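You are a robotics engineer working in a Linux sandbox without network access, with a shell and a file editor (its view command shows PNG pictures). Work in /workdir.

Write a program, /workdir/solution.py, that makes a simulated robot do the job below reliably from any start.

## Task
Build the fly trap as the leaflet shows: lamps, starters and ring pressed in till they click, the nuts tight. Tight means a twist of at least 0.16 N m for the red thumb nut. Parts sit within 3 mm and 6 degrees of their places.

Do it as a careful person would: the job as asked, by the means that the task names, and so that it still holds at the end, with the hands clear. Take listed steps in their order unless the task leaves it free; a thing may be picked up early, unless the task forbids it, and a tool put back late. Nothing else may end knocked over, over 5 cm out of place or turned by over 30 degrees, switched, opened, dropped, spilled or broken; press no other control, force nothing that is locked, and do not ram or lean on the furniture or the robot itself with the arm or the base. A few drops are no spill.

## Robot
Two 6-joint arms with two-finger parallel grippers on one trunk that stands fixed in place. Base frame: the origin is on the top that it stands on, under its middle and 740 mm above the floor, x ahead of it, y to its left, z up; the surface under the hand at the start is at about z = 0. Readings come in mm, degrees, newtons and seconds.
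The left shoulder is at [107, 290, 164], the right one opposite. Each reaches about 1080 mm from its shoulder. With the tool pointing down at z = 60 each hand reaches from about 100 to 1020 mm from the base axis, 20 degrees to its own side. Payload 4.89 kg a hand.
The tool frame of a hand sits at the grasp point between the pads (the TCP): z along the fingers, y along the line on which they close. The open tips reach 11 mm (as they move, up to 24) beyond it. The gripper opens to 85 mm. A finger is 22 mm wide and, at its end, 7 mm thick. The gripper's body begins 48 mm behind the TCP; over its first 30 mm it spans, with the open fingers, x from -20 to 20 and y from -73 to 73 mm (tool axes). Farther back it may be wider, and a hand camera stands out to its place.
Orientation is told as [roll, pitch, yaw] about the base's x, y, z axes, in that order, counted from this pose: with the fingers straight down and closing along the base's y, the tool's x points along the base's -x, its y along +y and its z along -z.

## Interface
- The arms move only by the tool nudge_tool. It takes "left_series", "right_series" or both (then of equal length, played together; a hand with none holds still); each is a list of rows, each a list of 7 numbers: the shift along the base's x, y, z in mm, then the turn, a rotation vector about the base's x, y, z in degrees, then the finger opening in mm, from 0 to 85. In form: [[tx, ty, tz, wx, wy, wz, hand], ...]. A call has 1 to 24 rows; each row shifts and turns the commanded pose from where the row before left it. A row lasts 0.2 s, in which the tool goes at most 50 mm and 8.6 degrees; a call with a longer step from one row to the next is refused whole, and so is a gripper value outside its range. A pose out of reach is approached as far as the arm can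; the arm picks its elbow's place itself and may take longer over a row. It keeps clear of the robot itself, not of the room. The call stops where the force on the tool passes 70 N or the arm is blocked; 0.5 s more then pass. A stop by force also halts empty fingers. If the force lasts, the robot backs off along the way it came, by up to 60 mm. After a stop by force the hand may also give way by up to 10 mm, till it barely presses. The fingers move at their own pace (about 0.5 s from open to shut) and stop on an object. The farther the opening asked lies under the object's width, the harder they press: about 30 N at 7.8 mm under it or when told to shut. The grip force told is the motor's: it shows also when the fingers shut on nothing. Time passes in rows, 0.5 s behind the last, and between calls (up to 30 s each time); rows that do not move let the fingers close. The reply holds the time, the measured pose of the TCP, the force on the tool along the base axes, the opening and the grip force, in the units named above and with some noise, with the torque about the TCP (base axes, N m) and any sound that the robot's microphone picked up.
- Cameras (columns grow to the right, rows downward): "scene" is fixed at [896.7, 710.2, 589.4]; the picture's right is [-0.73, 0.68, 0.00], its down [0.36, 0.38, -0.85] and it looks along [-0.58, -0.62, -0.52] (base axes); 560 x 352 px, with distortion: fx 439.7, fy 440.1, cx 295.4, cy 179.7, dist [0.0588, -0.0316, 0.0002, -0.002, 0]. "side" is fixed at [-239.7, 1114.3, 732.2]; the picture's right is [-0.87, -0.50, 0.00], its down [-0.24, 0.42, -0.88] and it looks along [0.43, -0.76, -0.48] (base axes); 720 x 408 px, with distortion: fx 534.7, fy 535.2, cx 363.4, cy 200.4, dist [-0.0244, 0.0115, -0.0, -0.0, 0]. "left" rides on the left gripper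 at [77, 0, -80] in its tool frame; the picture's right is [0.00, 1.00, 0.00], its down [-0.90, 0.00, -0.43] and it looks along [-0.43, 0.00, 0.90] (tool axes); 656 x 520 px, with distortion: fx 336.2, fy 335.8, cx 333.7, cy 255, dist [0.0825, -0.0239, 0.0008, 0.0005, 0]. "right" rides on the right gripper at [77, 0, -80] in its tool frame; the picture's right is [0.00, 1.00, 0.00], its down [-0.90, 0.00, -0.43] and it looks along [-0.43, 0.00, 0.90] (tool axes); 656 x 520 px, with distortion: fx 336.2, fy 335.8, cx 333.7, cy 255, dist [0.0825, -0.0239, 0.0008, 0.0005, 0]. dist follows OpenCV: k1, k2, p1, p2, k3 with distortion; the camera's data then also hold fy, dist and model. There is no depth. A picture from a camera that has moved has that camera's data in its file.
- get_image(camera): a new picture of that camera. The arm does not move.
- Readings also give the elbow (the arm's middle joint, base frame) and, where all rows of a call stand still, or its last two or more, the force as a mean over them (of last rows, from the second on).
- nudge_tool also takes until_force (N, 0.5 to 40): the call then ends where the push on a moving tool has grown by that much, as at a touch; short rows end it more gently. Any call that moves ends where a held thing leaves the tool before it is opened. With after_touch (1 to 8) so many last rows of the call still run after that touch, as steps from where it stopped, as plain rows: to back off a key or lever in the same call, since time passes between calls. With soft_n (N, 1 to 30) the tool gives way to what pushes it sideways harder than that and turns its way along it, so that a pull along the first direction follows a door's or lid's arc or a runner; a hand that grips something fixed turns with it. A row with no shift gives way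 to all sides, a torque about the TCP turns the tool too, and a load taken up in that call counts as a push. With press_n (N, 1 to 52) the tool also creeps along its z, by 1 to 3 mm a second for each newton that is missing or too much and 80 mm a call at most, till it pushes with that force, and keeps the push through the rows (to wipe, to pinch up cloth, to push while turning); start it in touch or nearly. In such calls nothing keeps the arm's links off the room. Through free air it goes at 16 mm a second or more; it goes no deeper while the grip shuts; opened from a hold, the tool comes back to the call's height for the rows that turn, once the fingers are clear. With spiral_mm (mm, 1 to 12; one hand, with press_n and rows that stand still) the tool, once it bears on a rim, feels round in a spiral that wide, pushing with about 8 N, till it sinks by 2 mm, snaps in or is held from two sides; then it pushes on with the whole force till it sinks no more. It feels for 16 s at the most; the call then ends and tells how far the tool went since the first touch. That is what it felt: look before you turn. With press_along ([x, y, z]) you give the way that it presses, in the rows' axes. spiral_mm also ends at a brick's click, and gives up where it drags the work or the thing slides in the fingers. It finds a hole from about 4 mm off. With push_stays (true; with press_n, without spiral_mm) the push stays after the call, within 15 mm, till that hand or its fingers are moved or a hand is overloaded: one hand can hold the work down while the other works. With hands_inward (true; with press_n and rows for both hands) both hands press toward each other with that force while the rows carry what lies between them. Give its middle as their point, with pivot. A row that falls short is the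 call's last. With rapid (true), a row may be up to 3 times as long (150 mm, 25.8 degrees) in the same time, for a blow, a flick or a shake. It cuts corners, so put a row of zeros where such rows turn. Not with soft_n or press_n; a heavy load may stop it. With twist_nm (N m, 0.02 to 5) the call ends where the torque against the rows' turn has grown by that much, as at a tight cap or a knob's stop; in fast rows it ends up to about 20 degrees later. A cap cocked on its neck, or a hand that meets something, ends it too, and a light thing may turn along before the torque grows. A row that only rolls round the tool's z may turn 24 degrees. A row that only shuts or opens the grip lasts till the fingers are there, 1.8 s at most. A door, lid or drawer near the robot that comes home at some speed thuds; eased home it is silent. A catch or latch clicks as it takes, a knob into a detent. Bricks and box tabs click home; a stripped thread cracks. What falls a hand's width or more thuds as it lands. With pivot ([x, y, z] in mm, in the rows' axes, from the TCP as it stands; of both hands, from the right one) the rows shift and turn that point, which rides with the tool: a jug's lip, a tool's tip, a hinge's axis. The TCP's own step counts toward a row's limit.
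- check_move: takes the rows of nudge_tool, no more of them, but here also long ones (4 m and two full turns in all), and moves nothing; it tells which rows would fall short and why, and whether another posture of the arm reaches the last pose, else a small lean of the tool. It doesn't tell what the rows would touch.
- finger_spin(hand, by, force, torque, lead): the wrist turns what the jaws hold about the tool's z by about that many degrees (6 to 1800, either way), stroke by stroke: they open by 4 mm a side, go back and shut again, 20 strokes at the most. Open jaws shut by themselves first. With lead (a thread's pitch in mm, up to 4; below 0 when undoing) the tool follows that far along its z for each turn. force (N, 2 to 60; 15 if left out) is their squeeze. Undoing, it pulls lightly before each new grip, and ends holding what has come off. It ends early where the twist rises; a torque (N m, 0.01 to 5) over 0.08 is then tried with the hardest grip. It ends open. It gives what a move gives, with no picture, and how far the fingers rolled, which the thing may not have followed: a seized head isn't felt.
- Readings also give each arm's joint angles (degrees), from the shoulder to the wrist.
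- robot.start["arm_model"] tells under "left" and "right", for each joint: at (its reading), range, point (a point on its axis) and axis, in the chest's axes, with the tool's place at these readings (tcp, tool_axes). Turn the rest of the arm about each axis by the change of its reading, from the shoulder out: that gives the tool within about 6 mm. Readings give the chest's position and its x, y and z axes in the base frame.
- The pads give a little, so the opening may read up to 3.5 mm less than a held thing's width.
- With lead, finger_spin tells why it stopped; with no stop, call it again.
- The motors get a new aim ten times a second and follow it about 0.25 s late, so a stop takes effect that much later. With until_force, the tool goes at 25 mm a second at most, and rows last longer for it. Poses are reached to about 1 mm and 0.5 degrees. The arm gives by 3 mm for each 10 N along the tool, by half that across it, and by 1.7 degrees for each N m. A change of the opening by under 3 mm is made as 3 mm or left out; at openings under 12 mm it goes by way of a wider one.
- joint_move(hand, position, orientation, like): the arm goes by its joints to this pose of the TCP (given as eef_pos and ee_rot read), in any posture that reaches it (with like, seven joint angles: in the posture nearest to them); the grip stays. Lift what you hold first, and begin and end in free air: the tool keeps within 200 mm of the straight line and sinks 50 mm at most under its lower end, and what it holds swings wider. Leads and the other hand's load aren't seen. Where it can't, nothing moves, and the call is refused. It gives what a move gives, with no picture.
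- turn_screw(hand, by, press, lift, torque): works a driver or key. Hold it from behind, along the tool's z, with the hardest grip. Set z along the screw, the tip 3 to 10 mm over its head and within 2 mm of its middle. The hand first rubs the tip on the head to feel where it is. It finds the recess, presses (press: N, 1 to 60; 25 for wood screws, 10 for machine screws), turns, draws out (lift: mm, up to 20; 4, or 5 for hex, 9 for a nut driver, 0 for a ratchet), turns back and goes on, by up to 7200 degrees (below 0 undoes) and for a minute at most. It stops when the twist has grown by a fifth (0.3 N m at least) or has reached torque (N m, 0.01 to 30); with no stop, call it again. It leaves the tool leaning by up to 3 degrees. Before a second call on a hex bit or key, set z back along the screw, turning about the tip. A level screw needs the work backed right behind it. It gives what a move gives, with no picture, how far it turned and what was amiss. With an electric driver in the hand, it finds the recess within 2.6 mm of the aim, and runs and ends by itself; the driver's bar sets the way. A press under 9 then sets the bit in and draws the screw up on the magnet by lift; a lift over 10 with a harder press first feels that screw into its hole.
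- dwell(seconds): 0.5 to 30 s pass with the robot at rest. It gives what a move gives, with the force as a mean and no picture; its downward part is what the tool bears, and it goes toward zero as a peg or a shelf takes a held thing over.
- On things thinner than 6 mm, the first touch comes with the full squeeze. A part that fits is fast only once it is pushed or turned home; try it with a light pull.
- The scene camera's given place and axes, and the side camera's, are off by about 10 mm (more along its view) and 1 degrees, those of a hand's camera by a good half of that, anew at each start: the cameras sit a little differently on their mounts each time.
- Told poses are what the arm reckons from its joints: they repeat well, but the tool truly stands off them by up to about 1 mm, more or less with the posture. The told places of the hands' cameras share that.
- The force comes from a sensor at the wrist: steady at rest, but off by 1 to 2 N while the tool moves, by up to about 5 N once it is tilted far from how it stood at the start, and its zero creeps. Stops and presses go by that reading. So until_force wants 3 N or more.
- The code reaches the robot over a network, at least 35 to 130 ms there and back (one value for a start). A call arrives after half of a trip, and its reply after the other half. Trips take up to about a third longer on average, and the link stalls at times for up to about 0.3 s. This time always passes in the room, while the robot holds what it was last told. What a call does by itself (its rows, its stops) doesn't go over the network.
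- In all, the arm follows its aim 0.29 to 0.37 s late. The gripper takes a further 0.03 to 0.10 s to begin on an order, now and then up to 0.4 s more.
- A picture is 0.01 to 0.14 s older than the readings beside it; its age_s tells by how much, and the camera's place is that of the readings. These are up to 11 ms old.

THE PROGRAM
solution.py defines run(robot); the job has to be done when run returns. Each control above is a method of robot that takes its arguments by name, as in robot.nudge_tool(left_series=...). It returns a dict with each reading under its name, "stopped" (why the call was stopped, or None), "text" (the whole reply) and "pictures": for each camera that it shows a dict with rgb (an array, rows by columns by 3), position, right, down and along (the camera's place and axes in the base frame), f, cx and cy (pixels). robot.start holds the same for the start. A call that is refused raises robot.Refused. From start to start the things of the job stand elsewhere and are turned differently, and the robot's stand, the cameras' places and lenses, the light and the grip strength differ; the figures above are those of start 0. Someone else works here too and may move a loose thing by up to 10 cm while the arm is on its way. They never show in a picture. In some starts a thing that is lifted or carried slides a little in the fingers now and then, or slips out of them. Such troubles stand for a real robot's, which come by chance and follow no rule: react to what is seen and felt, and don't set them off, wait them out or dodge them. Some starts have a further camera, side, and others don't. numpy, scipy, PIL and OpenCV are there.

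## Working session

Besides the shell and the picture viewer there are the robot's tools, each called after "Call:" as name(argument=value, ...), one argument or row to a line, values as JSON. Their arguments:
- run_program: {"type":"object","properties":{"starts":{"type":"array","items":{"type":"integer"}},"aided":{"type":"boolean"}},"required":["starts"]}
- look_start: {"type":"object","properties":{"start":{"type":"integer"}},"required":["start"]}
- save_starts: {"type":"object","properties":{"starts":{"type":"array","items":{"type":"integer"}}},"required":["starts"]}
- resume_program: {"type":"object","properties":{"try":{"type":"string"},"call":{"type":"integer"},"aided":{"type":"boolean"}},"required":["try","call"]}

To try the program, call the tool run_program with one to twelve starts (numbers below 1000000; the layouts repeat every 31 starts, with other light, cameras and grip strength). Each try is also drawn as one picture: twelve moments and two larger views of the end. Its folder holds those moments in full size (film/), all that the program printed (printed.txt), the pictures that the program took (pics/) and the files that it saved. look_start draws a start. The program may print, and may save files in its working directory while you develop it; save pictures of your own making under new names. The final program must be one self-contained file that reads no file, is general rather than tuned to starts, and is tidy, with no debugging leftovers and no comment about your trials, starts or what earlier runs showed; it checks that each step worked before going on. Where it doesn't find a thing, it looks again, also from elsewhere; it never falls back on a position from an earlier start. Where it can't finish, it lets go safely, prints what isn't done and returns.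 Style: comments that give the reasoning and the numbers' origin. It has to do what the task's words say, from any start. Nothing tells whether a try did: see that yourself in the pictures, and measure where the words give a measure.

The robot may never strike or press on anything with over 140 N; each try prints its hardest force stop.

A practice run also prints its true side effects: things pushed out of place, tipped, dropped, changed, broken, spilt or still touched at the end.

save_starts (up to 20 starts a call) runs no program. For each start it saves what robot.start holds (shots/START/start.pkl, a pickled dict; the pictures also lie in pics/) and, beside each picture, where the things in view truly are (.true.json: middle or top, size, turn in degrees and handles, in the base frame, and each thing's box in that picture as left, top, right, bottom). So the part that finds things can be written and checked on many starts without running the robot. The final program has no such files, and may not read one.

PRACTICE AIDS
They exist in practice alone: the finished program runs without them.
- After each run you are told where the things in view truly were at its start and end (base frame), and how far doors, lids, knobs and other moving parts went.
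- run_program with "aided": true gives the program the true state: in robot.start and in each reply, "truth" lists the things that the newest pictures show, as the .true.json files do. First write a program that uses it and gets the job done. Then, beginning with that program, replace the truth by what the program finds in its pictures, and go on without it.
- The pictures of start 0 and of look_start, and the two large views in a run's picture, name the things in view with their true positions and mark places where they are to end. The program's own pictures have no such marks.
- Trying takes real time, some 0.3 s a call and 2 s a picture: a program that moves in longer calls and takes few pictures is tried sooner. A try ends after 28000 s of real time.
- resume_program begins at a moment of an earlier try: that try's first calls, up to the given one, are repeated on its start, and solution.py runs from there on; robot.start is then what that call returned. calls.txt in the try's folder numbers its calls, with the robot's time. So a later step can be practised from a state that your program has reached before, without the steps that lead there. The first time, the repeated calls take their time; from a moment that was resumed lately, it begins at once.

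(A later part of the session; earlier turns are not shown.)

```bash
cd /workdir && cat src/e_arms.py src/f_paths.py
```

```text
# ----------------------------------------------------------------------------
# Moving one arm
# ----------------------------------------------------------------------------
FAST = 46.0             # mm a row, just under the 50 that a row may go
DEGREES_PER_MM = 0.175  # a row of 46 mm may turn by 8 degrees, just under the limit of 8.6
MOST_ROWS = 24
SLIP = 24.0             # mm that a part can slide down the pads and still be held


class Trouble(Exception):
    """A step did not go as meant. Whoever catches it looks again and tries anew."""


class NoWay(Trouble):
    """An arm can't get to where it should be; nothing was touched."""


class Gone(Trouble):
    """A thing is not where it was thought to be: it was moved, or it slipped out of the fingers."""

    def __init__(self, thing, why):
        super().__init__(f"the {thing.kind} {why}")
        self.thing = thing


class Lost(Exception):
    """Trying again won't help."""


def step_between(start, end):
    """Shift and rotation vector from one pose to another, as a row wants them."""
    return np.r_[end[:3, 3] - start[:3, 3], rotation_between(start, end)]


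def stepped(pose, step):
    return frame(pose[:3, 3] + step[:3], turn(*step[3:])[:3, :3] @ pose[:3, :3])


def effort(start, end):
    """Length of a move in mm, where a turn counts as the shift that takes as long."""
    step = step_between(start, end)
    return max(norm(step[:3]), norm(step[3:]) / DEGREES_PER_MM)


def straight(start, end, spacing):
    step = step_between(start, end)
    return [stepped(start, part * step) for part in np.linspace(0, 1, 2 + int(effort(start, end) / spacing))]


def resampled(poses, pace):
    """Poses at most `pace` apart along a path. Long rows start and end gently, or the lagging arm cuts corners."""
    ends = np.r_[0, np.cumsum([effort(a, b) + 1e-6 for a, b in zip(poses, poses[1:])])]
    for count in itertools.count(math.ceil(ends[-1] / pace)):
        rank = np.minimum(np.arange(count), np.arange(count)[::-1])
        shares = np.minimum(1, (rank + 0.7) / 1.7) if pace > 10 else np.ones(count)
        if shares.sum() * pace >= ends[-1]:
            break
    places = np.interp(np.cumsum(shares) / shares.sum() * ends[-1], ends, np.arange(len(poses)))
    before = np.minimum(places.astype(int), len(poses) - 2)
    return [stepped(poses[k], (place - k) * step_between(poses[k], poses[k + 1])) for k, place in zip(before, places)]


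class Arm:
    """One arm with its gripper and camera. `tool` is its measured pose, and `aim` the pose that rows start from."""

    def __init__(self, robot, name, sign):
        self.robot, self.name, self.sign = robot, name, sign
        self.other = None
        self.camera_fix = np.zeros(6)       # how the camera truly sits on its mount
        self.held = self.hold = None        # the thing in the fingers, and how it was taken
        self.grip = None                    # its pose in the tool frame
        self.sounds = ""
        self.read(robot.start)
        self.aim, self.asked = self.tool, self.opening

    def read(self, reply):
        def told(what):
            return np.array(reply[f"{self.name}_{what}"], float)

        self.tool = frame(told("eef_pos"), Rotation.from_euler("xyz", told("ee_rot"), degrees=True).as_matrix()) @ DOWN
        self.opening = float(np.clip(told("opening"), 0, 85))
        self.force = told("mean force" if f"{self.name}_mean force" in reply else "ft_force")
        self.torque = told("wrist_torque")
        self.posture = Posture(self.sign, np.delete(told("joint angles"), 2))    # the third reading is a dummy
        if self.held:
            self.held.pose = self.tool @ self.grip

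    def call(self, control, **arguments):
        try:
            reply = getattr(self.robot, control)(**arguments)
        except self.robot.Refused as refusal:
            raise Trouble(f"{control} was refused: {refusal}") from refusal
        self.read(reply)
        self.other.read(reply)
        self.sounds += reply["text"]
        return reply

    def nudge(self, steps, **options):
        """Plays these steps; returns why the call was stopped, or None."""
        rows = [[float(value) for value in (*step, self.asked)] for step in steps]
        stopped = self.call("nudge_tool", **{f"{self.name}_series": rows}, **options)["stopped"]
        for step in steps:
            self.aim = stepped(self.aim, step)
        # The joints stick, and scatter the tool by half a millimetre about its aim. Making up for all of that
        # in the next move would double the scatter, so only a part of it is believed.
        lost = stopped or effort(self.aim, self.tool) > 5
        self.aim = stepped(self.aim, (1.0 if lost else 0.3) * step_between(self.aim, self.tool))
        if self.held and (self.opening < 0.3 * self.hold.width or "left the tool" in (stopped or "")):
            thing, self.held = self.held, None
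            raise Gone(thing, "slipped out of the fingers")
        return stopped

    def follow(self, legs, pace=FAST, **options):
        """Runs along paths of poses, with a short rest between them; returns why it was stopped, or None."""
        steps = []
        for leg in legs:
            poses = [leg[0]] + resampled(leg, pace)
            steps += [np.zeros(6)] * bool(steps) + [step_between(a, b) for a, b in zip(poses, poses[1:])]
        for part in np.array_split(steps, math.ceil(len(steps) / MOST_ROWS)):
            stopped = self.nudge(part, **options)
            if stopped:
                return stopped
        return None

    def glide(self, goal, pace=20.0):
        """Goes straight through free air."""
        stopped = self.follow([[self.aim, goal]], pace)
        if stopped or effort(self.tool, goal) > 10:
            raise Trouble(f"the {self.name} arm did not arrive ({stopped or 'out of reach'})")

    def objection(self, poses):
        """Why the robot would fall short on its way through these poses, or "" if it wouldn't."""
        poses = [self.aim] + poses
        rows = [[float(value) for value in (*step_between(a, b), self.asked)] for a, b in zip(poses, poses[1:])]
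        try:
            text = self.robot.check_move(**{f"{self.name}_series": rows})["text"]
        except self.robot.Refused as refusal:
            return str(refusal)
        return text if "fall short" in text else ""

    def feel(self, goal, force, pace):
        """Goes straight until the push has grown by `force`; tells whether it did."""
        return bool(self.follow([[self.aim, goal]], pace, until_force=force))

    def open_to(self, opening):
        self.asked = float(np.clip(opening, 0, 85))
        self.nudge([np.zeros(6)])

    def body(self, opening=None):
        """The hand and what it holds, in the tool frame."""
        opening = self.opening if opening is None else opening
        boxes = finger_boxes(opening) + hand_boxes(opening)
        return boxes + self.held.shape.boxes.at(self.grip) if self.held else boxes

    def travelling_body(self):
        """Empty fingers go to the opening asked within a move's first rows. A load may slide down unnoticed."""
        if self.held:
            return self.body() + self.held.shape.boxes.at(shift(z=SLIP - 8) @ self.grip)
        return self.body(self.asked)

    def look(self):
        self.nudge(np.zeros((2, 6)))    # after a move the arm creeps on for most of a second
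        picture = self.robot.get_image(camera=self.name)["pictures"][self.name]
        # The camera's told axes are steadier than the tool's angles, which come rounded to 0.1 degree.
        axes = Rotation.from_matrix(np.column_stack([picture[key] for key in ("right", "down", "along")]))
        tool = frame(self.tool[:3, 3], axes.as_matrix() @ MOUNT[:3, :3].T)
        shot = Shot(picture, tool @ MOUNT @ displaced(self.camera_fix), tool, self.opening)
        shot.arm = self
        # What the robot itself hides; the camera's own box is the hand's last.
        shot.robot = (self.posture.boxes()[:5] + self.other.posture.boxes()
                      + (finger_boxes(self.opening) + hand_boxes(self.opening)[:-1]).at(tool)
                      + (finger_boxes(self.other.opening) + hand_boxes(self.other.opening)).at(self.other.tool))
        return shot

    def tool_for_eye(self, eye):
        return eye @ inv(MOUNT @ displaced(self.camera_fix))
# ----------------------------------------------------------------------------
# Finding a way. The robot keeps clear of itself but not of the room, so every path is checked here first.
# ----------------------------------------------------------------------------
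TRAVEL_GAP = 14.0   # mm kept in fast moves, which lag and cut corners by several mm
LINK_GAP = 8.0      # mm more for the arms' links, whose outlines are only roughly known
SELF_GAP = 12.0     # mm more between the robot's own parts, as check_move wants it
JOINT_WEIGHTS = np.array([1, 1, 0.8, 0.5, 0.5, 0.4])    # about as the lengths that the joints move


class Space:
    """What an arm must keep clear of: these boxes, and the other arm in a given posture."""

    def __init__(self, boxes, other_posture, other_body=None):
        self.fixed = boxes
        # Without a body, the other arm is taken to give way, and only its column counts.
        self.balls = other_posture.balls(0, 1)
        if other_body is not None:
            self.balls = np.vstack([self.balls, other_posture.balls(1) + [0, 0, 0, SELF_GAP]])
        self.hand = Boxes() if other_body is None else other_body.at(other_posture.tool)

    def gap(self, posture, body, enough=40.0):
        """The least gap of an arm whose hand and load are `body`, looked for up to `enough`."""
        if posture is None:
            return -math.inf
        hand, links = body.at(posture.tool), posture.balls(1)
        rough = min(self.fixed.gap_to_balls(links), self.hand.gap_to_balls(links) - SELF_GAP,
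                    ball_gap(links, self.balls), hand.gap_to_balls(self.balls),
                    hand.gap_to_balls(posture.balls(0, 6)), ball_gap(posture.balls(5), posture.balls(0, 3)))
        return min(rough - LINK_GAP, hand.gap(self.fixed + self.hand, enough))

    def least_gap(self, sign, poses, body, enough=40.0, give_up=0.0):
        """The least gap along a path of tool poses; a jump in the joints counts as no way at all."""
        least, last = enough, None
        for pose in poses:
            posture = Posture.reaching(sign, pose)
            if posture is None or (last is not None and abs(posture.joints - last.joints).max() > 30):
                return -math.inf
            least, last = min(least, self.gap(posture, body, enough)), posture
            if least < give_up:
                break
        return least


def swing(start, end):
    """Joint angles on the straight line between two sets of them, so close that no link moves over 35 mm."""
    return np.linspace(start, end, 2 + int((abs(end - start) * JOINT_WEIGHTS).max() / 2.5))


def swung(sign, start, end):
    return [Posture(sign, joints).tool for joints in swing(start, end)]


def raised(posture, height):
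    """The posture with the tool lifted straight up to this height, or as near to it as the arm reaches."""
    for lift in np.arange(height - posture.tool[2, 3], 10, -40):
        higher = Posture.reaching(posture.sign, shift(z=lift) @ posture.tool)
        if higher:
            return higher
    return posture


def explore(is_free, starts, ends):
    """Joint angles that lead from one of the starts to one of the ends, or None. Two trees grow toward angles
    picked at random and toward each other (RRT-Connect); then the corners that can be cut are dropped."""
    def grow(tree, toward, most):
        chain = min(tree, key=lambda chain: norm((chain[-1] - toward) * JOINT_WEIGHTS))
        steps = list(itertools.takewhile(is_free, swing(chain[-1], toward)[1:most]))
        tree += [chain + steps[-1:]] * bool(steps)
        return chain + steps[-1:]

    trees, chance = ([[joints] for joints in starts], [[joints] for joints in ends]), np.random.default_rng(0)
    for attempt in range(160):
        middle = starts[-1] + chance.random() * (ends[-1] - starts[-1])
        aim = middle + chance.normal(0, 0.6 + attempt / 160, 6) * [35, 25, 25, 25, 15, 40]
        one = grow(trees[attempt % 2], np.clip(aim, JOINT_LOW + 1, JOINT_HIGH - 1), 14)
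        two = grow(trees[1 - attempt % 2], one[-1], 100)
        if np.allclose(one[-1], two[-1]):
            rest = (one + two[-2::-1])[::-1 if attempt % 2 else 1]
            corners = [rest.pop(0)]
            while rest:
                far = next(k for k in range(len(rest) - 1, -1, -1) if not k or all(map(is_free, swing(corners[-1], rest[k]))))
                corners, rest = corners + [rest[far]], rest[far + 1:]
            return corners
    return None


def find_way(space, start, end, body):
    """Legs of tool poses from one posture to another, or None. It tries the direct way, then ways over the
    top of everything, then detours."""
    def leg(a, b, poses):
        # Near its ends a way may be as tight as those ends are.
        need = min(TRAVEL_GAP, tightest if a is start or b is end else TRAVEL_GAP)
        return poses if space.least_gap(start.sign, poses, body, need + 1, need) >= need else None

    def upright_leg(a, b):
        return [] if a is b else leg(a, b, straight(a.tool, b.tool, 20))

    def across(a, b):
        return leg(a, b, straight(a.tool, b.tool, 25)) or leg(a, b, swung(a.sign, a.joints, b.joints))

    def is_free(joints):
        posture = Posture.reaching(start.sign, Posture(start.sign, joints).tool)
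        return posture and abs(posture.joints - joints).max() < 1 and space.gap(posture, body, 15) >= TRAVEL_GAP

    gaps = space.gap(start, body), space.gap(end, body)
    if gaps[0] < -6 or gaps[1] <= 0:
        return None
    tightest = max(1.0, min(gaps) - 1.5)
    if tightest >= TRAVEL_GAP - 1.5 or effort(start.tool, end.tool) < 60:
        direct = across(start, end)
        if direct:
            return [direct]
    ups, downs = [start], [end]
    for height in (100, 170, 240, 310, 390, 480):
        up, down = raised(start, height), raised(end, height)
        rise, sink = upright_leg(start, up), upright_leg(down, end)
        ups += [up] * bool(rise)
        downs += [down] * bool(sink)
        middle = height > 200 and rise is not None and sink is not None and across(up, down)
        if middle:
            return [poses for poses in (rise, middle, sink) if poses]
    corners = explore(is_free, [up.joints for up in ups], [down.joints for down in downs])
    if not corners:
        return None
    middle = [swung(start.sign, a, b) for a, b in zip(corners, corners[1:])]
    legs = [straight(start.tool, middle[0][0], 20), *middle, straight(middle[-1][-1], end.tool, 20)]
    return [poses for poses in legs if effort(poses[0], poses[-1]) > 1]


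def parking_places(arm):
    """Postures with the hand high and hanging down, those that point outward and ahead first.
    The last shape is slim enough to stand beside the wall."""
    roll = np.clip(arm.posture.joints[5], -100, 100)
    return [Posture(arm.sign, [pan, shoulder, elbow, shoulder + elbow, 90, roll])
            for pan in (-10, 15, -35, -60, 45, -80, 75, -100, -125, -150, 105, 135)
            for shoulder, elbow in ((-20, 95), (-35, 115), (5, 70), (-20, 52))]


class Workshop:
    """Both arms and all that is known to stand on the table."""

    def __init__(self, robot):
        self.left, self.right = Arm(robot, "left", 1), Arm(robot, "right", -1)
        self.left.other, self.right.other = self.right, self.left
        self.arms = [self.left, self.right]
        self.things, self.base = [], None
        # Until they are seen, the wall is taken to be as near as the right arm's foot allows,
        # and all room up to the height of the trap and of the leaflet counts as taken.
        self.wall = -505.0
        tiles = Boxes.spanning(*[(x, 800, y, y + 200, 0, z) for x, z in ((245, 130), (290, 180), (560, 270))
                                 for y in range(-800, 800, 200)])
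        shoulders = np.vstack([arm.posture.balls(0, 2) for arm in self.arms])    # where these are, nothing stands
        self.unseen = tiles[[k for k in range(len(tiles)) if tiles[[k]].gap_to_balls(shoulders) > 20]]
        self.objection = ""     # the robot's, to the last move that was checked
        self.setbacks = 0       # in the present step

    def table(self):
        return TABLE_NEAR, TABLE_FAR, self.wall, self.wall + TABLE_WIDTH

    def standing(self, but=()):
        return [thing for thing in self.things if thing not in (self.left.held, self.right.held, *but)]

    def load_of(self, support):
        return [thing for thing in self.standing() if thing.support is support]

    def moved(self, support, change):
        """Notes that a thing has moved, with all that stands on it."""
        for thing in [support] + self.load_of(support):
            thing.pose = thing.rested = change @ thing.pose

    def boxes(self, but=(), top=0.0):
        room = Boxes.spanning((-900, 1200, -900, 900, -60, top), (-900, 1500, -1200, self.wall, 0, 1500))
        return sum((thing.boxes() for thing in self.standing(but)), room + MAST + self.unseen)

    def blinds(self, but=()):
        return sum((thing.boxes() for thing in self.things if thing not in but), Boxes())

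    def space(self, arm, but=(), other_gives_way=False, top=0.0):
        return Space(self.boxes(but, top), arm.other.posture, None if other_gives_way else arm.other.body())

    def way(self, arm, goal, other_posture):
        """Legs to a posture while the other arm stands like that, or None."""
        return find_way(Space(self.boxes(), other_posture, arm.other.body()), arm.posture, goal, arm.travelling_body())

    def go(self, arm, goal, then=()):
        """Travels with the other arm where it is; tells whether there was a way. The robot has the last word
        on its own body, also for the tool poses that come next."""
        legs = [[arm.aim, goal.tool]] if effort(arm.tool, goal.tool) < 3 else self.way(arm, goal, arm.other.posture)
        if not legs:
            return False
        poses = [pose for leg in legs for pose in leg[1:]]
        self.objection = arm.objection(poses[::-math.ceil(len(poses) / (MOST_ROWS - len(then)))][::-1] + list(then))
        if self.objection:
            return False
        legs[0][0] = arm.aim
        stopped = arm.follow(legs)
        if stopped or effort(arm.tool, goal.tool) > 15:
            raise Trouble(f"the {arm.name} arm did not arrive ({stopped or 'out of reach'})")
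        return True

    def parkings(self, arm, postures, body):
        """Where the other arm can wait while this one takes these postures."""
        other, boxes = arm.other, self.boxes()
        spaces = [Space(boxes, posture, body) for posture in postures]
        for place in parking_places(other):
            if all(space.gap(place, other.body()) > 18 for space in spaces):
                yield place

    def travel(self, arm, tool, then=()):
        """Brings the tool to a pose. The other arm gives way if need be, also for the poses that come next."""
        postures = [Posture.reaching(arm.sign, pose) for pose in (tool, *then)]
        if not all(postures):
            raise NoWay(f"out of the {arm.name} arm's reach")
        apart, body = Space(Boxes(), arm.other.posture, arm.other.body()), arm.travelling_body()
        self.objection = ""
        if all(apart.gap(posture, body) > 4 for posture in postures) and self.go(arm, postures[0], then):
            return
        for parked in (False, True):    # the arm may itself bar the other's way out
            if "robot's body" in self.objection or (parked and not self.park(arm)):
                break
            for place in itertools.islice(self.parkings(arm, postures, body), 6):
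                if self.way(arm, postures[0], place) and self.go(arm.other, place):
                    if self.go(arm, postures[0], then):
                        return
                    if "robot's body" in self.objection:
                        break
        raise NoWay(f"no way for the {arm.name} arm")

    def park(self, arm):
        free = (place for place in parking_places(arm) if self.space(arm).gap(place, arm.body()) > 18)
        return any(self.go(arm, place) for place in itertools.islice(free, 8))
```

```bash
cd /workdir && cat src/i_holds.py src/j_picking.py src/k_watching.py
```

```text
# ----------------------------------------------------------------------------
# Ways to hold the parts
# ----------------------------------------------------------------------------
class Hold:
    """The pads pinch `width` mm at the point `at` of a part, closing along `across` and coming from `coming`.
    The fingertips go `depth` mm past that point, which lies `aside` mm off the pads' middle line.
    `pose` is the tool's pose in the part's frame."""

    def __init__(self, at, coming, across, width, depth, aside, play, cost):
        self.at, self.width, self.depth, self.cost = np.array(at, float), width, depth, cost
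        self.for_fitting = False    # whether the part can be put in its place like this
        self.opening = min(85.0, max(13.0, width + 2 * play))    # under 12 mm the fingers swing wide first
        ahead, across = -unit(np.array(coming, float)), unit(np.array(across, float))
        axes = np.column_stack([np.cross(across, ahead), across, ahead])
        self.pose = frame(self.at, axes) @ shift(-aside, 0, depth - tip_reach(width))


def holds_around(at, upward, across, width, depth, leans, cost=0.0, plays=(7.0, 3.0), room=math.inf):
    """Holds from `upward`, leaning about the closing line by each angle, with the camera on either side.
    Where the table lies `room` mm under the pinch, the tips stay 2 mm above it."""
    holds = []
    for lean, side, play in itertools.product(leans, (1, -1), plays):
        coming = apply(turn(*(lean * np.array(across, float))), upward)
        # A leaning finger dips its corner, 8 mm off its middle, lower than its tip. If the tip then fell short of
        # going 4.5 mm past the pinch, it would squirt the part out; so the pinch moves toward that corner.
        sine, cosine = abs(math.sin(math.radians(lean))), math.cos(math.radians(lean))
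        aside = np.clip((min(depth, 4.5) * cosine + 8 * sine - (room - 2)) / sine, 0, 7) if lean else 0.0
        reach = min(depth, (room - 2 - (8 - aside) * sine) / cosine)
        holds.append(Hold(at, coming, side * np.array(across), width, reach, -side * np.sign(lean) * aside, play,
                          cost + abs(lean) / 12 + (play < plays[0]) * 2.5))
    return holds


LEANS = (0, -12, 12, -25, 25, -38, 38, -50, 50)    # the steep ones reach in under the arms' own shoulders
NUT_PINCH = (0, 0, 9)


def holds_from_above(kind):
    """Holds on a part that stands as it will in the trap."""
    if kind == "tray":
        holds = holds_around((-54.5, 0, 11), Z, Y, 14, 8, (-10, 0, -22, -35), room=11)
    elif kind == "roof":
        holds = holds_around((0, 0, 15), Z, X, 44, 8, LEANS[:5], room=11)
    elif kind == "card":
        holds = holds_around((0, 0, 93), Z, X, 3, 13, LEANS[:3], plays=(6.0,))
    elif kind.endswith("grille"):
        holds = holds_around((0, 0, 99), Z, X, 4, 13, LEANS[:3], plays=(6.0,))
    elif kind == "post":
        holds = [hold for across in (X, Y) for hold in holds_around((0, 0, 97), Z, across, 20, 15, LEANS[:3])]
    elif kind == "lamp":
        holds = holds_around((0, 0, 78), Z, X, 12, 18, (0,))
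    elif kind == "ring":
        holds = holds_around((0, 0, 34), Z, X, 6.6, 13, (0,))
    elif kind == "starter":
        holds = holds_around((0, 0, 27), Z, X, 21, 10, (0,))
    elif kind == "block":
        holds = [hold for across in (X, Y) for hold in holds_around((0, 0, 12), Z, across, 39, 8, LEANS, room=12)]
    else:
        holds = [hold for angle in range(0, 180, 30)
                 for hold in holds_around(NUT_PINCH, Z, apply(turn(z=angle), X), 23.5, 4, LEANS, room=9)]
    for hold in holds:
        hold.for_fitting = True
    return holds


# Where the first hand takes a part that lies on its side, leaving its top end free: (height on the axis, width).
LOW_PINCHES = {"lamp": [(18.5, 36), (43, 26.8)], "starter": [(3, 21)], "ring": [(-1, 10), (-3.5, 10), (-6, 10)],
               "post": [(40, 20)], "nut": [(7.5, 23.5)]}
# Further places, good enough to carry it to a better spot.
OTHER_PINCHES = {"lamp": [(60, 26.8), (18.5, 36), (85, 26.8)], "starter": [(18, 21), (32, 21)], "ring": [(33, 34.4)],
                 "post": [(70, 20)], "nut": [(7.5, 23.5)]}


def is_upright(thing):
    return thing.pose[2, 2] > 0.95


def holds_from_the_side(thing, pinches, leans, cost=0):
    """Holds on a part that lies on its side, from whichever side is up."""
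    upward = thing.pose[2, :3] * [1, 1, 0]
    if thing.kind in ("lamp", "ring"):
        upward = X * np.sign(upward[0])
    across = unit(np.cross(Z, upward))
    holds = [hold for rank, (height, width) in enumerate(pinches)
             for hold in holds_around((0, 0, height), thing.pose[2, :3], across, width, 9, leans, cost + rank,
                                      room=apply(thing.pose, (0, 0, height))[2])]
    # The pads must not land on a wider piece beside the pinch: the lamp's housing or the ring's collar.
    return [hold for hold in holds if thing.kind not in ("lamp", "ring")
            or finger_boxes(hold.width + 1).grown([2, 0, 0]).at(hold.pose).gap(thing.shape.boxes) > 0]


def holds_for_passing(thing, cost=0):
    return holds_from_the_side(thing, LOW_PINCHES[thing.kind], LEANS[:7], cost)


def holds_for_carrying(thing):
    if not is_upright(thing):
        holds = holds_from_the_side(thing, OTHER_PINCHES[thing.kind], LEANS) + holds_for_passing(thing, cost=1)
        if thing.kind == "starter":    # by its two ends
            holds += holds_around((0, 0, 18), thing.pose[2, :3], Z, 36, 9, LEANS, cost=1, room=10.5)
        return holds
    holds = holds_from_above(thing.kind)
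    if thing.kind == "tray":    # by one of its walls, which are 3 to 7 mm thick
        for x, y, across in ((38.5, 0, X), (0, 43.5, Y), (0, -43.5, Y)):
            holds += holds_around((x, y, 12), Z, across, 5.5, 8, LEANS[:7], cost=1, plays=(6.0,), room=9)
    return holds


def turned_alike(kind):
    """The turns about its own axis that leave a part the same."""
    step = {"tray": 360, "post": 90, "nut": 30, "starter": 30}.get(kind, 180)
    return [turn(z=angle) for angle in range(0, 360, step)]
# ----------------------------------------------------------------------------
# Picking up, and passing from hand to hand
# ----------------------------------------------------------------------------
STAND_OFF = 60.0    # mm back from a grasp, where the hand takes its last look


def empty_hand(opening):
    return finger_boxes(opening) + hand_boxes(opening)


def backed(tool, distance):
    return tool @ shift(z=-distance)


def lifted(tool, thing):
    """Straight up out of a rack. Off the table, a leaning hand also draws away from what it leans to avoid."""
    return frame(42 * Z if thing.support else 30 * Z - 18 * tool[:3, 2] * [1, 1, 0]) @ tool


def plan_pick(shop, thing, holds, suits):
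    """Each (arm, hold) that is free to take the thing and `suits` what follows, the cheapest first."""
    options = []
    for arm in shop.arms:
        # The holds themselves keep the tips off the table, so it is lowered out of the reckoning here.
        space = shop.space(arm, [thing], other_gives_way=True, top=-5.0)
        foot = arm.other.posture.balls(0, 1)
        for hold in holds:
            tool = thing.pose @ hold.pose
            posture = Posture.reaching(arm.sign, tool)
            gap = space.gap(posture, empty_hand(hold.opening), 6)
            if gap > 1.0:
                stretch = abs(posture.joints[2] - 100) / 25 + max(0, abs(posture.joints[5]) - 110) / 20
                # The robot may refuse to bring a hand within 35 mm of the other arm's foot.
                crowding = max(0, 35 - empty_hand(hold.opening).at(tool).gap_to_balls(foot)) / 8
                repeats = sum(user is arm and effort(used.pose, hold.pose) < 40 for user, used in thing.tried)
                options.append((hold.cost + stretch + crowding + 1.5 * repeats + (6 - gap), len(options), arm, hold, space))
    for _, _, arm, hold, space in sorted(options):
        tool, hand = thing.pose @ hold.pose, empty_hand(hold.opening)
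        way = straight(tool, backed(tool, STAND_OFF), 12) + straight(tool, lifted(tool, thing), 15)
        postures = [Posture.reaching(arm.sign, pose) for pose in way]
        if (all(space.gap(posture, hand, 2) > 1.0 for posture in postures)
                and any(shop.parkings(arm, postures[::2], hand)) and suits(arm, hold)):
            yield arm, hold


def look_again(shop, thing, shot, least_share=0.5):
    """Corrects a resting thing's pose from a close shot; tells whether it is still about there.
    A panel seen edge on could be anywhere along its slot, so a part in a rack is first placed by the rack."""
    searches, rack = [(5, 6)], thing.support
    if rack:
        seen = Thing(rack.kind, rack.pose)
        fit = fit_resting(seen, [shot], shop.blinds([rack]).grown(-0.5), 5, 3)
        if fit.count >= 25 and fit.share < 0.4:
            return False
        shop.moved(rack, seen.pose @ inv(rack.pose) if fit.count >= 25 else STANDING)
        searches.insert(0, (2, 1, (1.5, 1.5, 0.4, 0.15, 0.15, 1.5)))
    for search in searches:
        seen = Thing(thing.kind, thing.pose)
        fit = fit_resting(seen, [shot], shop.blinds([thing]), *search)
        if fit.count >= 12 and fit.share > least_share:
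            thing.pose = seen.pose
            return True
    return False


def grasp(arm, thing, hold):
    """From the stand-off pose: goes in, shuts the fingers, and checks that they stopped on the part."""
    tool = thing.pose @ hold.pose
    arm.glide(backed(tool, 28))
    touched = arm.feel(tool, 6, 4)
    if effort(arm.tool, tool) > (3 if touched else 8):
        arm.glide(backed(tool, STAND_OFF))
        raise Trouble(f"the fingers were stopped on their way to the {thing.kind}")
    arm.open_to(0)
    # The pads give, so the opening reads up to 3.5 mm under the width.
    if not max(0.4, hold.width - 4.5) < arm.opening < hold.width + 2:
        arm.open_to(hold.opening)
        arm.glide(backed(tool, STAND_OFF))
        raise Trouble(f"the fingers did not close on the {thing.kind}")
    arm.held, arm.grip, arm.hold = thing, squared(inv(arm.tool) @ thing.pose, hold), hold


def approach(shop, thing, holds, suits):
    """Brings a hand to the stand-off pose of a hold; returns that arm and hold."""
    for arm, hold in itertools.islice(plan_pick(shop, thing, holds, suits), 14):
        tool = thing.pose @ hold.pose
        arm.asked = hold.opening
        try:
            shop.travel(arm, backed(tool, STAND_OFF), then=[tool, lifted(tool, thing)])
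            return arm, hold
        except NoWay:
            continue
    raise NoWay(f"no hand can get at the {thing.kind}")


def pick(shop, thing, holds_for, suits):
    """Takes the thing up and returns the arm that has it."""
    for _ in range(4):
        arm, hold = approach(shop, thing, holds_for(thing), suits)
        tool, axes = thing.pose @ hold.pose, thing.pose[:3, :3]
        if not look_again(shop, thing, arm.look()):
            raise Gone(thing, "is not where it was")
        if thing.kind in ("nut", "starter") and is_upright(thing):    # round, so the fit's turn means nothing
            thing.pose = frame(thing.pose[:3, 3], axes)
        if effort(tool, thing.pose @ hold.pose) < 25:
            thing.rested = thing.pose
            thing.tried.append((arm, hold))
            grasp(arm, thing, hold)
            arm.glide(lifted(arm.tool, thing), 6)
            return arm
    raise Trouble(f"the {thing.kind} does not stay put")


def plan_handover(shop, giver, thing, grip, width):
    """(giver's tool, taker's hold) for a meeting in mid-air with both hands leaning in like a V, or None."""
    taker, boxes = giver.other, shop.boxes([thing])
    giving = empty_hand(width + 14)
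    best, best_gap = None, 2.5
    for hold in holds_from_above(thing.kind)[::2]:
        if thing.kind == "starter":    # round, so the taker's fingers can always cross the giver's
            hold.pose = turn(z=heading(inv(grip)[:3, 1]) + 90) @ hold.pose
        relative = grip @ hold.pose
        taking = empty_hand(hold.opening)
        apart = taking.at(relative).gap(giving, 12)
        if apart <= best_gap:
            continue
        # The V's frame: z halves the angle between the hands, y points from the right one to the left.
        up = -unit(Z + relative[:3, 2])
        side = giver.sign * unit(relative[:3, 2] - Z)
        vee = frame(apply(grip, hold.at), np.column_stack([np.cross(side, up), side, up]))
        for (x, z), yaw, roll, pitch in itertools.product(((300, 270), (400, 300), (230, 250)), (0, 25, -25),
                                                          (0, 15, -15), (0, 25, -25)):
            tool = shift(x, 0, z) @ turn(z=yaw) @ turn(x=roll) @ turn(y=pitch) @ inv(vee)
            given = Posture.reaching(giver.sign, tool)
            way = straight(tool @ relative, backed(tool @ relative, STAND_OFF), 30)
            taken = Posture.reaching(taker.sign, way[0])
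            if not (given and taken and Posture.reaching(giver.sign, backed(tool, STAND_OFF))):
                continue
            if (Space(boxes, taken).gap(given, giving) > 15
                    and Space(boxes, given, Boxes()).least_gap(taker.sign, way, taking) > 15
                    and giving.at(tool).gap_to_balls(taken.balls()) > 15):
                best, best_gap = (tool, hold), apart
                break
    return best


def squared(grip, hold):
    """The grip without what the pads don't allow: the part can only slide and turn along their faces."""
    meant = inv(hold.pose)
    pinch = apply(meant, hold.at)
    slide = (apply(grip, hold.at) - pinch) * [1, 0, 1]
    return frame(slide) @ moved_about(pinch, [0, 0, 0, *(rotation_between(meant, grip) * Y)]) @ meant


def fit_held(arm, shots, blinds, reach, slip=(0, 0, 0)):
    """Fits the part in the fingers within `reach` mm and degrees, after a slip sideways, outward and round."""
    grip = squared(arm.grip, arm.hold)
    pinch = apply(grip, arm.hold.at)
    grip = moved_about(pinch, (0, 0, 0, 0, slip[2], 0)) @ shift(slip[0], 0, slip[1]) @ grip
    jobs = [(shot, arm.held.shape, lambda v, seen=inv(shot.eye) @ arm.tool: seen @ moved_about(pinch, v) @ grip,
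             (shot.robot.grown(1.0) + blinds).at(inv(shot.eye))) for shot in shots]
    fit = Fit(jobs, (reach / 2, 0.2, reach / 2, 0.05, reach / 3, 0.15),
              {0: (reach, reach / 8), 2: (reach, reach / 8), 4: (reach, reach / 6)})
    fit.grip = moved_about(pinch, fit.values) @ grip
    return fit


SLIPS = (list(itertools.product([0], (0, 9, 18, 27), (0, -12, 12))) + list(itertools.product([0], (0, 9), (-24, 24)))
         + [(sideways, 0, 0) for sideways in (-20, -10, 10, 20)])


def measure_grip(shop, arm, shots):
    """Finds how the part sits in the fingers now. Long edges match even after a slide along them, so slips are
    tried too, and believed where they fit clearly better. One that spoils the plans made so far is a trouble."""
    blinds = shop.blinds([arm.held])
    fit = fit_held(arm, shots, blinds, 4)
    if fit.share < 0.85:
        slipped = max((fit_held(arm, shots, blinds, 6.5, slip) for slip in SLIPS), key=lambda other: other.evidence)
        fit = slipped if slipped.evidence > fit.evidence + 4 + 0.07 * fit.count else fit
    if fit.share < 0.35:
        raise Trouble(f"the {arm.held.kind} does not sit in the hand as it should")
    slid = effort(arm.grip @ frame(arm.hold.at), fit.grip @ frame(arm.hold.at))
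    arm.grip, arm.held.pose = fit.grip, arm.tool @ fit.grip
    if slid > 30:
        raise Trouble(f"the {arm.held.kind} has turned in the fingers")


def hand_over(shop, giver):
    """The other hand takes the part by its top end; returns that arm."""
    thing, taker = giver.held, giver.other
    plan = plan_handover(shop, giver, thing, giver.grip, giver.hold.width)
    if not plan:
        raise NoWay(f"the hands can't meet to pass the {thing.kind}")
    tool, hold = plan
    if taker.tool[2, 3] < 330:    # down there it would be shut in under the giver
        shop.park(taker)
    shop.travel(giver, tool)
    taker.asked = hold.opening
    if not shop.go(taker, Posture.reaching(taker.sign, backed(thing.pose @ hold.pose, 40))):
        raise NoWay(f"no way to the {thing.kind} in the other hand")
    shots = [giver.look(), taker.look()]
    measure_grip(shop, giver, shots)
    # The two arms disagree by a millimetre or two, so the taker goes by its own eye.
    seen = Thing(thing.kind, thing.pose)
    if fit_resting(seen, shots[1:], Boxes(), 3, 0, (2, 2, 2, 1, 1, 1)).share < 0.3:
        raise Trouble(f"the {thing.kind} can't be made out in the other hand")
    grasp(taker, seen, hold)
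    giver.held, taker.held = None, thing
    giver.open_to(giver.hold.opening)
    giver.glide(backed(giver.tool, STAND_OFF), 12)
    return taker
# ----------------------------------------------------------------------------
# Lining a held part up with its place. A hand's own camera judges depth poorly, so the idle arm looks on from
# the side. Each camera sees the part and the trap in one picture, which cancels the arms' own errors.
# ----------------------------------------------------------------------------
def post_watcher(shop, arm, points, tools):
    """Brings the idle arm to where it sees these points from the side, clear of the working arm at all these
    tool poses; tells whether it got there. The best view is along the fingers' closing line, across the way
    in which a part can slide, but a nut would be hidden behind a finger from there. The black ring only shows
    from high up, against the roof. After a setback, another side gets its turn."""
    watcher, target = arm.other, np.mean(points, axis=0)
    along = heading(arm.tool[:3, 1])
    best_aside = (65 if arm.held.kind == "nut" else 0) + (0, 0, 30, 50)[shop.setbacks % 4]
    tilts = (45, 35) if arm.held.kind == "ring" else (65, 55, 45, 35)
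    postures = [Posture.reaching(arm.sign, tool) for tool in tools]
    spaces = [Space(shop.boxes(), posture, arm.body(arm.hold.opening)) for posture in postures if posture]
    blinds = shop.blinds([arm.held]).grown(-0.5) + empty_hand(arm.opening).at(arm.tool) + arm.posture.boxes()
    options = []
    for azimuth, tilt, distance in itertools.product(range(0, 360, 15), tilts, (230, 280, 340, 420)):
        eye = eye_on(target, azimuth, tilt, distance)
        hidden = blinds.hide(eye[:3, 3], points).any(0).mean()
        aside = abs(wrap(azimuth - along, 180))
        cost = 8 * hidden + ((aside - best_aside) / 35) ** 2 + (65 - tilt) / 20 + distance / 70
        options += [(cost + dip / 60, len(options), eye @ turn(x=dip)) for dip in (0, 18)]
    tries = 0
    for _, _, eye in sorted(options, key=lambda option: option[:2]):
        posture = Posture.reaching(watcher.sign, watcher.tool_for_eye(eye))
        if all(space.gap(posture, empty_hand(85), 18) > TRAVEL_GAP for space in spaces):
            watcher.asked = 85.0
            if shop.go(watcher, posture):
                return True
            tries += 1
            if tries > 4:
                break
    return False


def fit_trap(shop, shot, reach=4.0):
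    """The trap's pose as this shot has it. Posts and roof, once built in, help to tie the base down."""
    marks = [shop.base] + [thing for thing in shop.load_of(shop.base) if thing.kind in ("post", "roof")]
    pivot, seen = shop.base.middle(), inv(shot.eye)
    jobs = [(shot, mark.shape, lambda v, pose=mark.pose: seen @ moved_about(pivot, v) @ pose,
             (shot.robot.grown(1.5) + shop.blinds([mark]).grown(-0.3)).at(seen)) for mark in marks]
    sweep = {0: (reach, reach / 8), 1: (reach, reach / 8), 5: (reach / 4, reach / 16)}
    fit = Fit(jobs, (reach, reach, 1.0, 0.2, 0.2, reach / 4), sweep)
    fit.moved = moved_about(pivot, fit.values)
    return fit


def place_trap(shop, shot):
    """The trap stands loose and shifts a little under the work, so each look corrects its pose."""
    fit = fit_trap(shop, shot)
    if fit.share > 0.5 and fit.count > 40:
        shop.moved(shop.base, fit.moved)
    return fit


def sight(shop, arm, watched):
    """Shots from the working hand and the watcher, brought into one frame by what both show of the trap."""
    shots = [arm.look()] + ([arm.other.look()] if watched else [])
    fits = [place_trap(shop, shots[0])]
    for shot in shots[1:]:
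        fits.append(fit_trap(shop, shot))
        if fits[-1].share > 0.5:
            shot.eye = inv(fits[-1].moved) @ shot.eye
    if max((fit.share for fit in fits if fit.count > 100), default=1.0) < 0.35:
        raise Gone(shop.base, "is not where it was")
    return shots


def line_up(shop, arm, place, watched):
    """Measures the part in the hand and moves it to `place` on the base, until a look finds little to correct."""
    for _ in range(4):
        measure_grip(shop, arm, sight(shop, arm, watched))
        goal = shop.base.pose @ place @ inv(arm.grip)
        off = effort(arm.tool, goal)
        arm.glide(goal, 8)
        if off < 7:
            return
```

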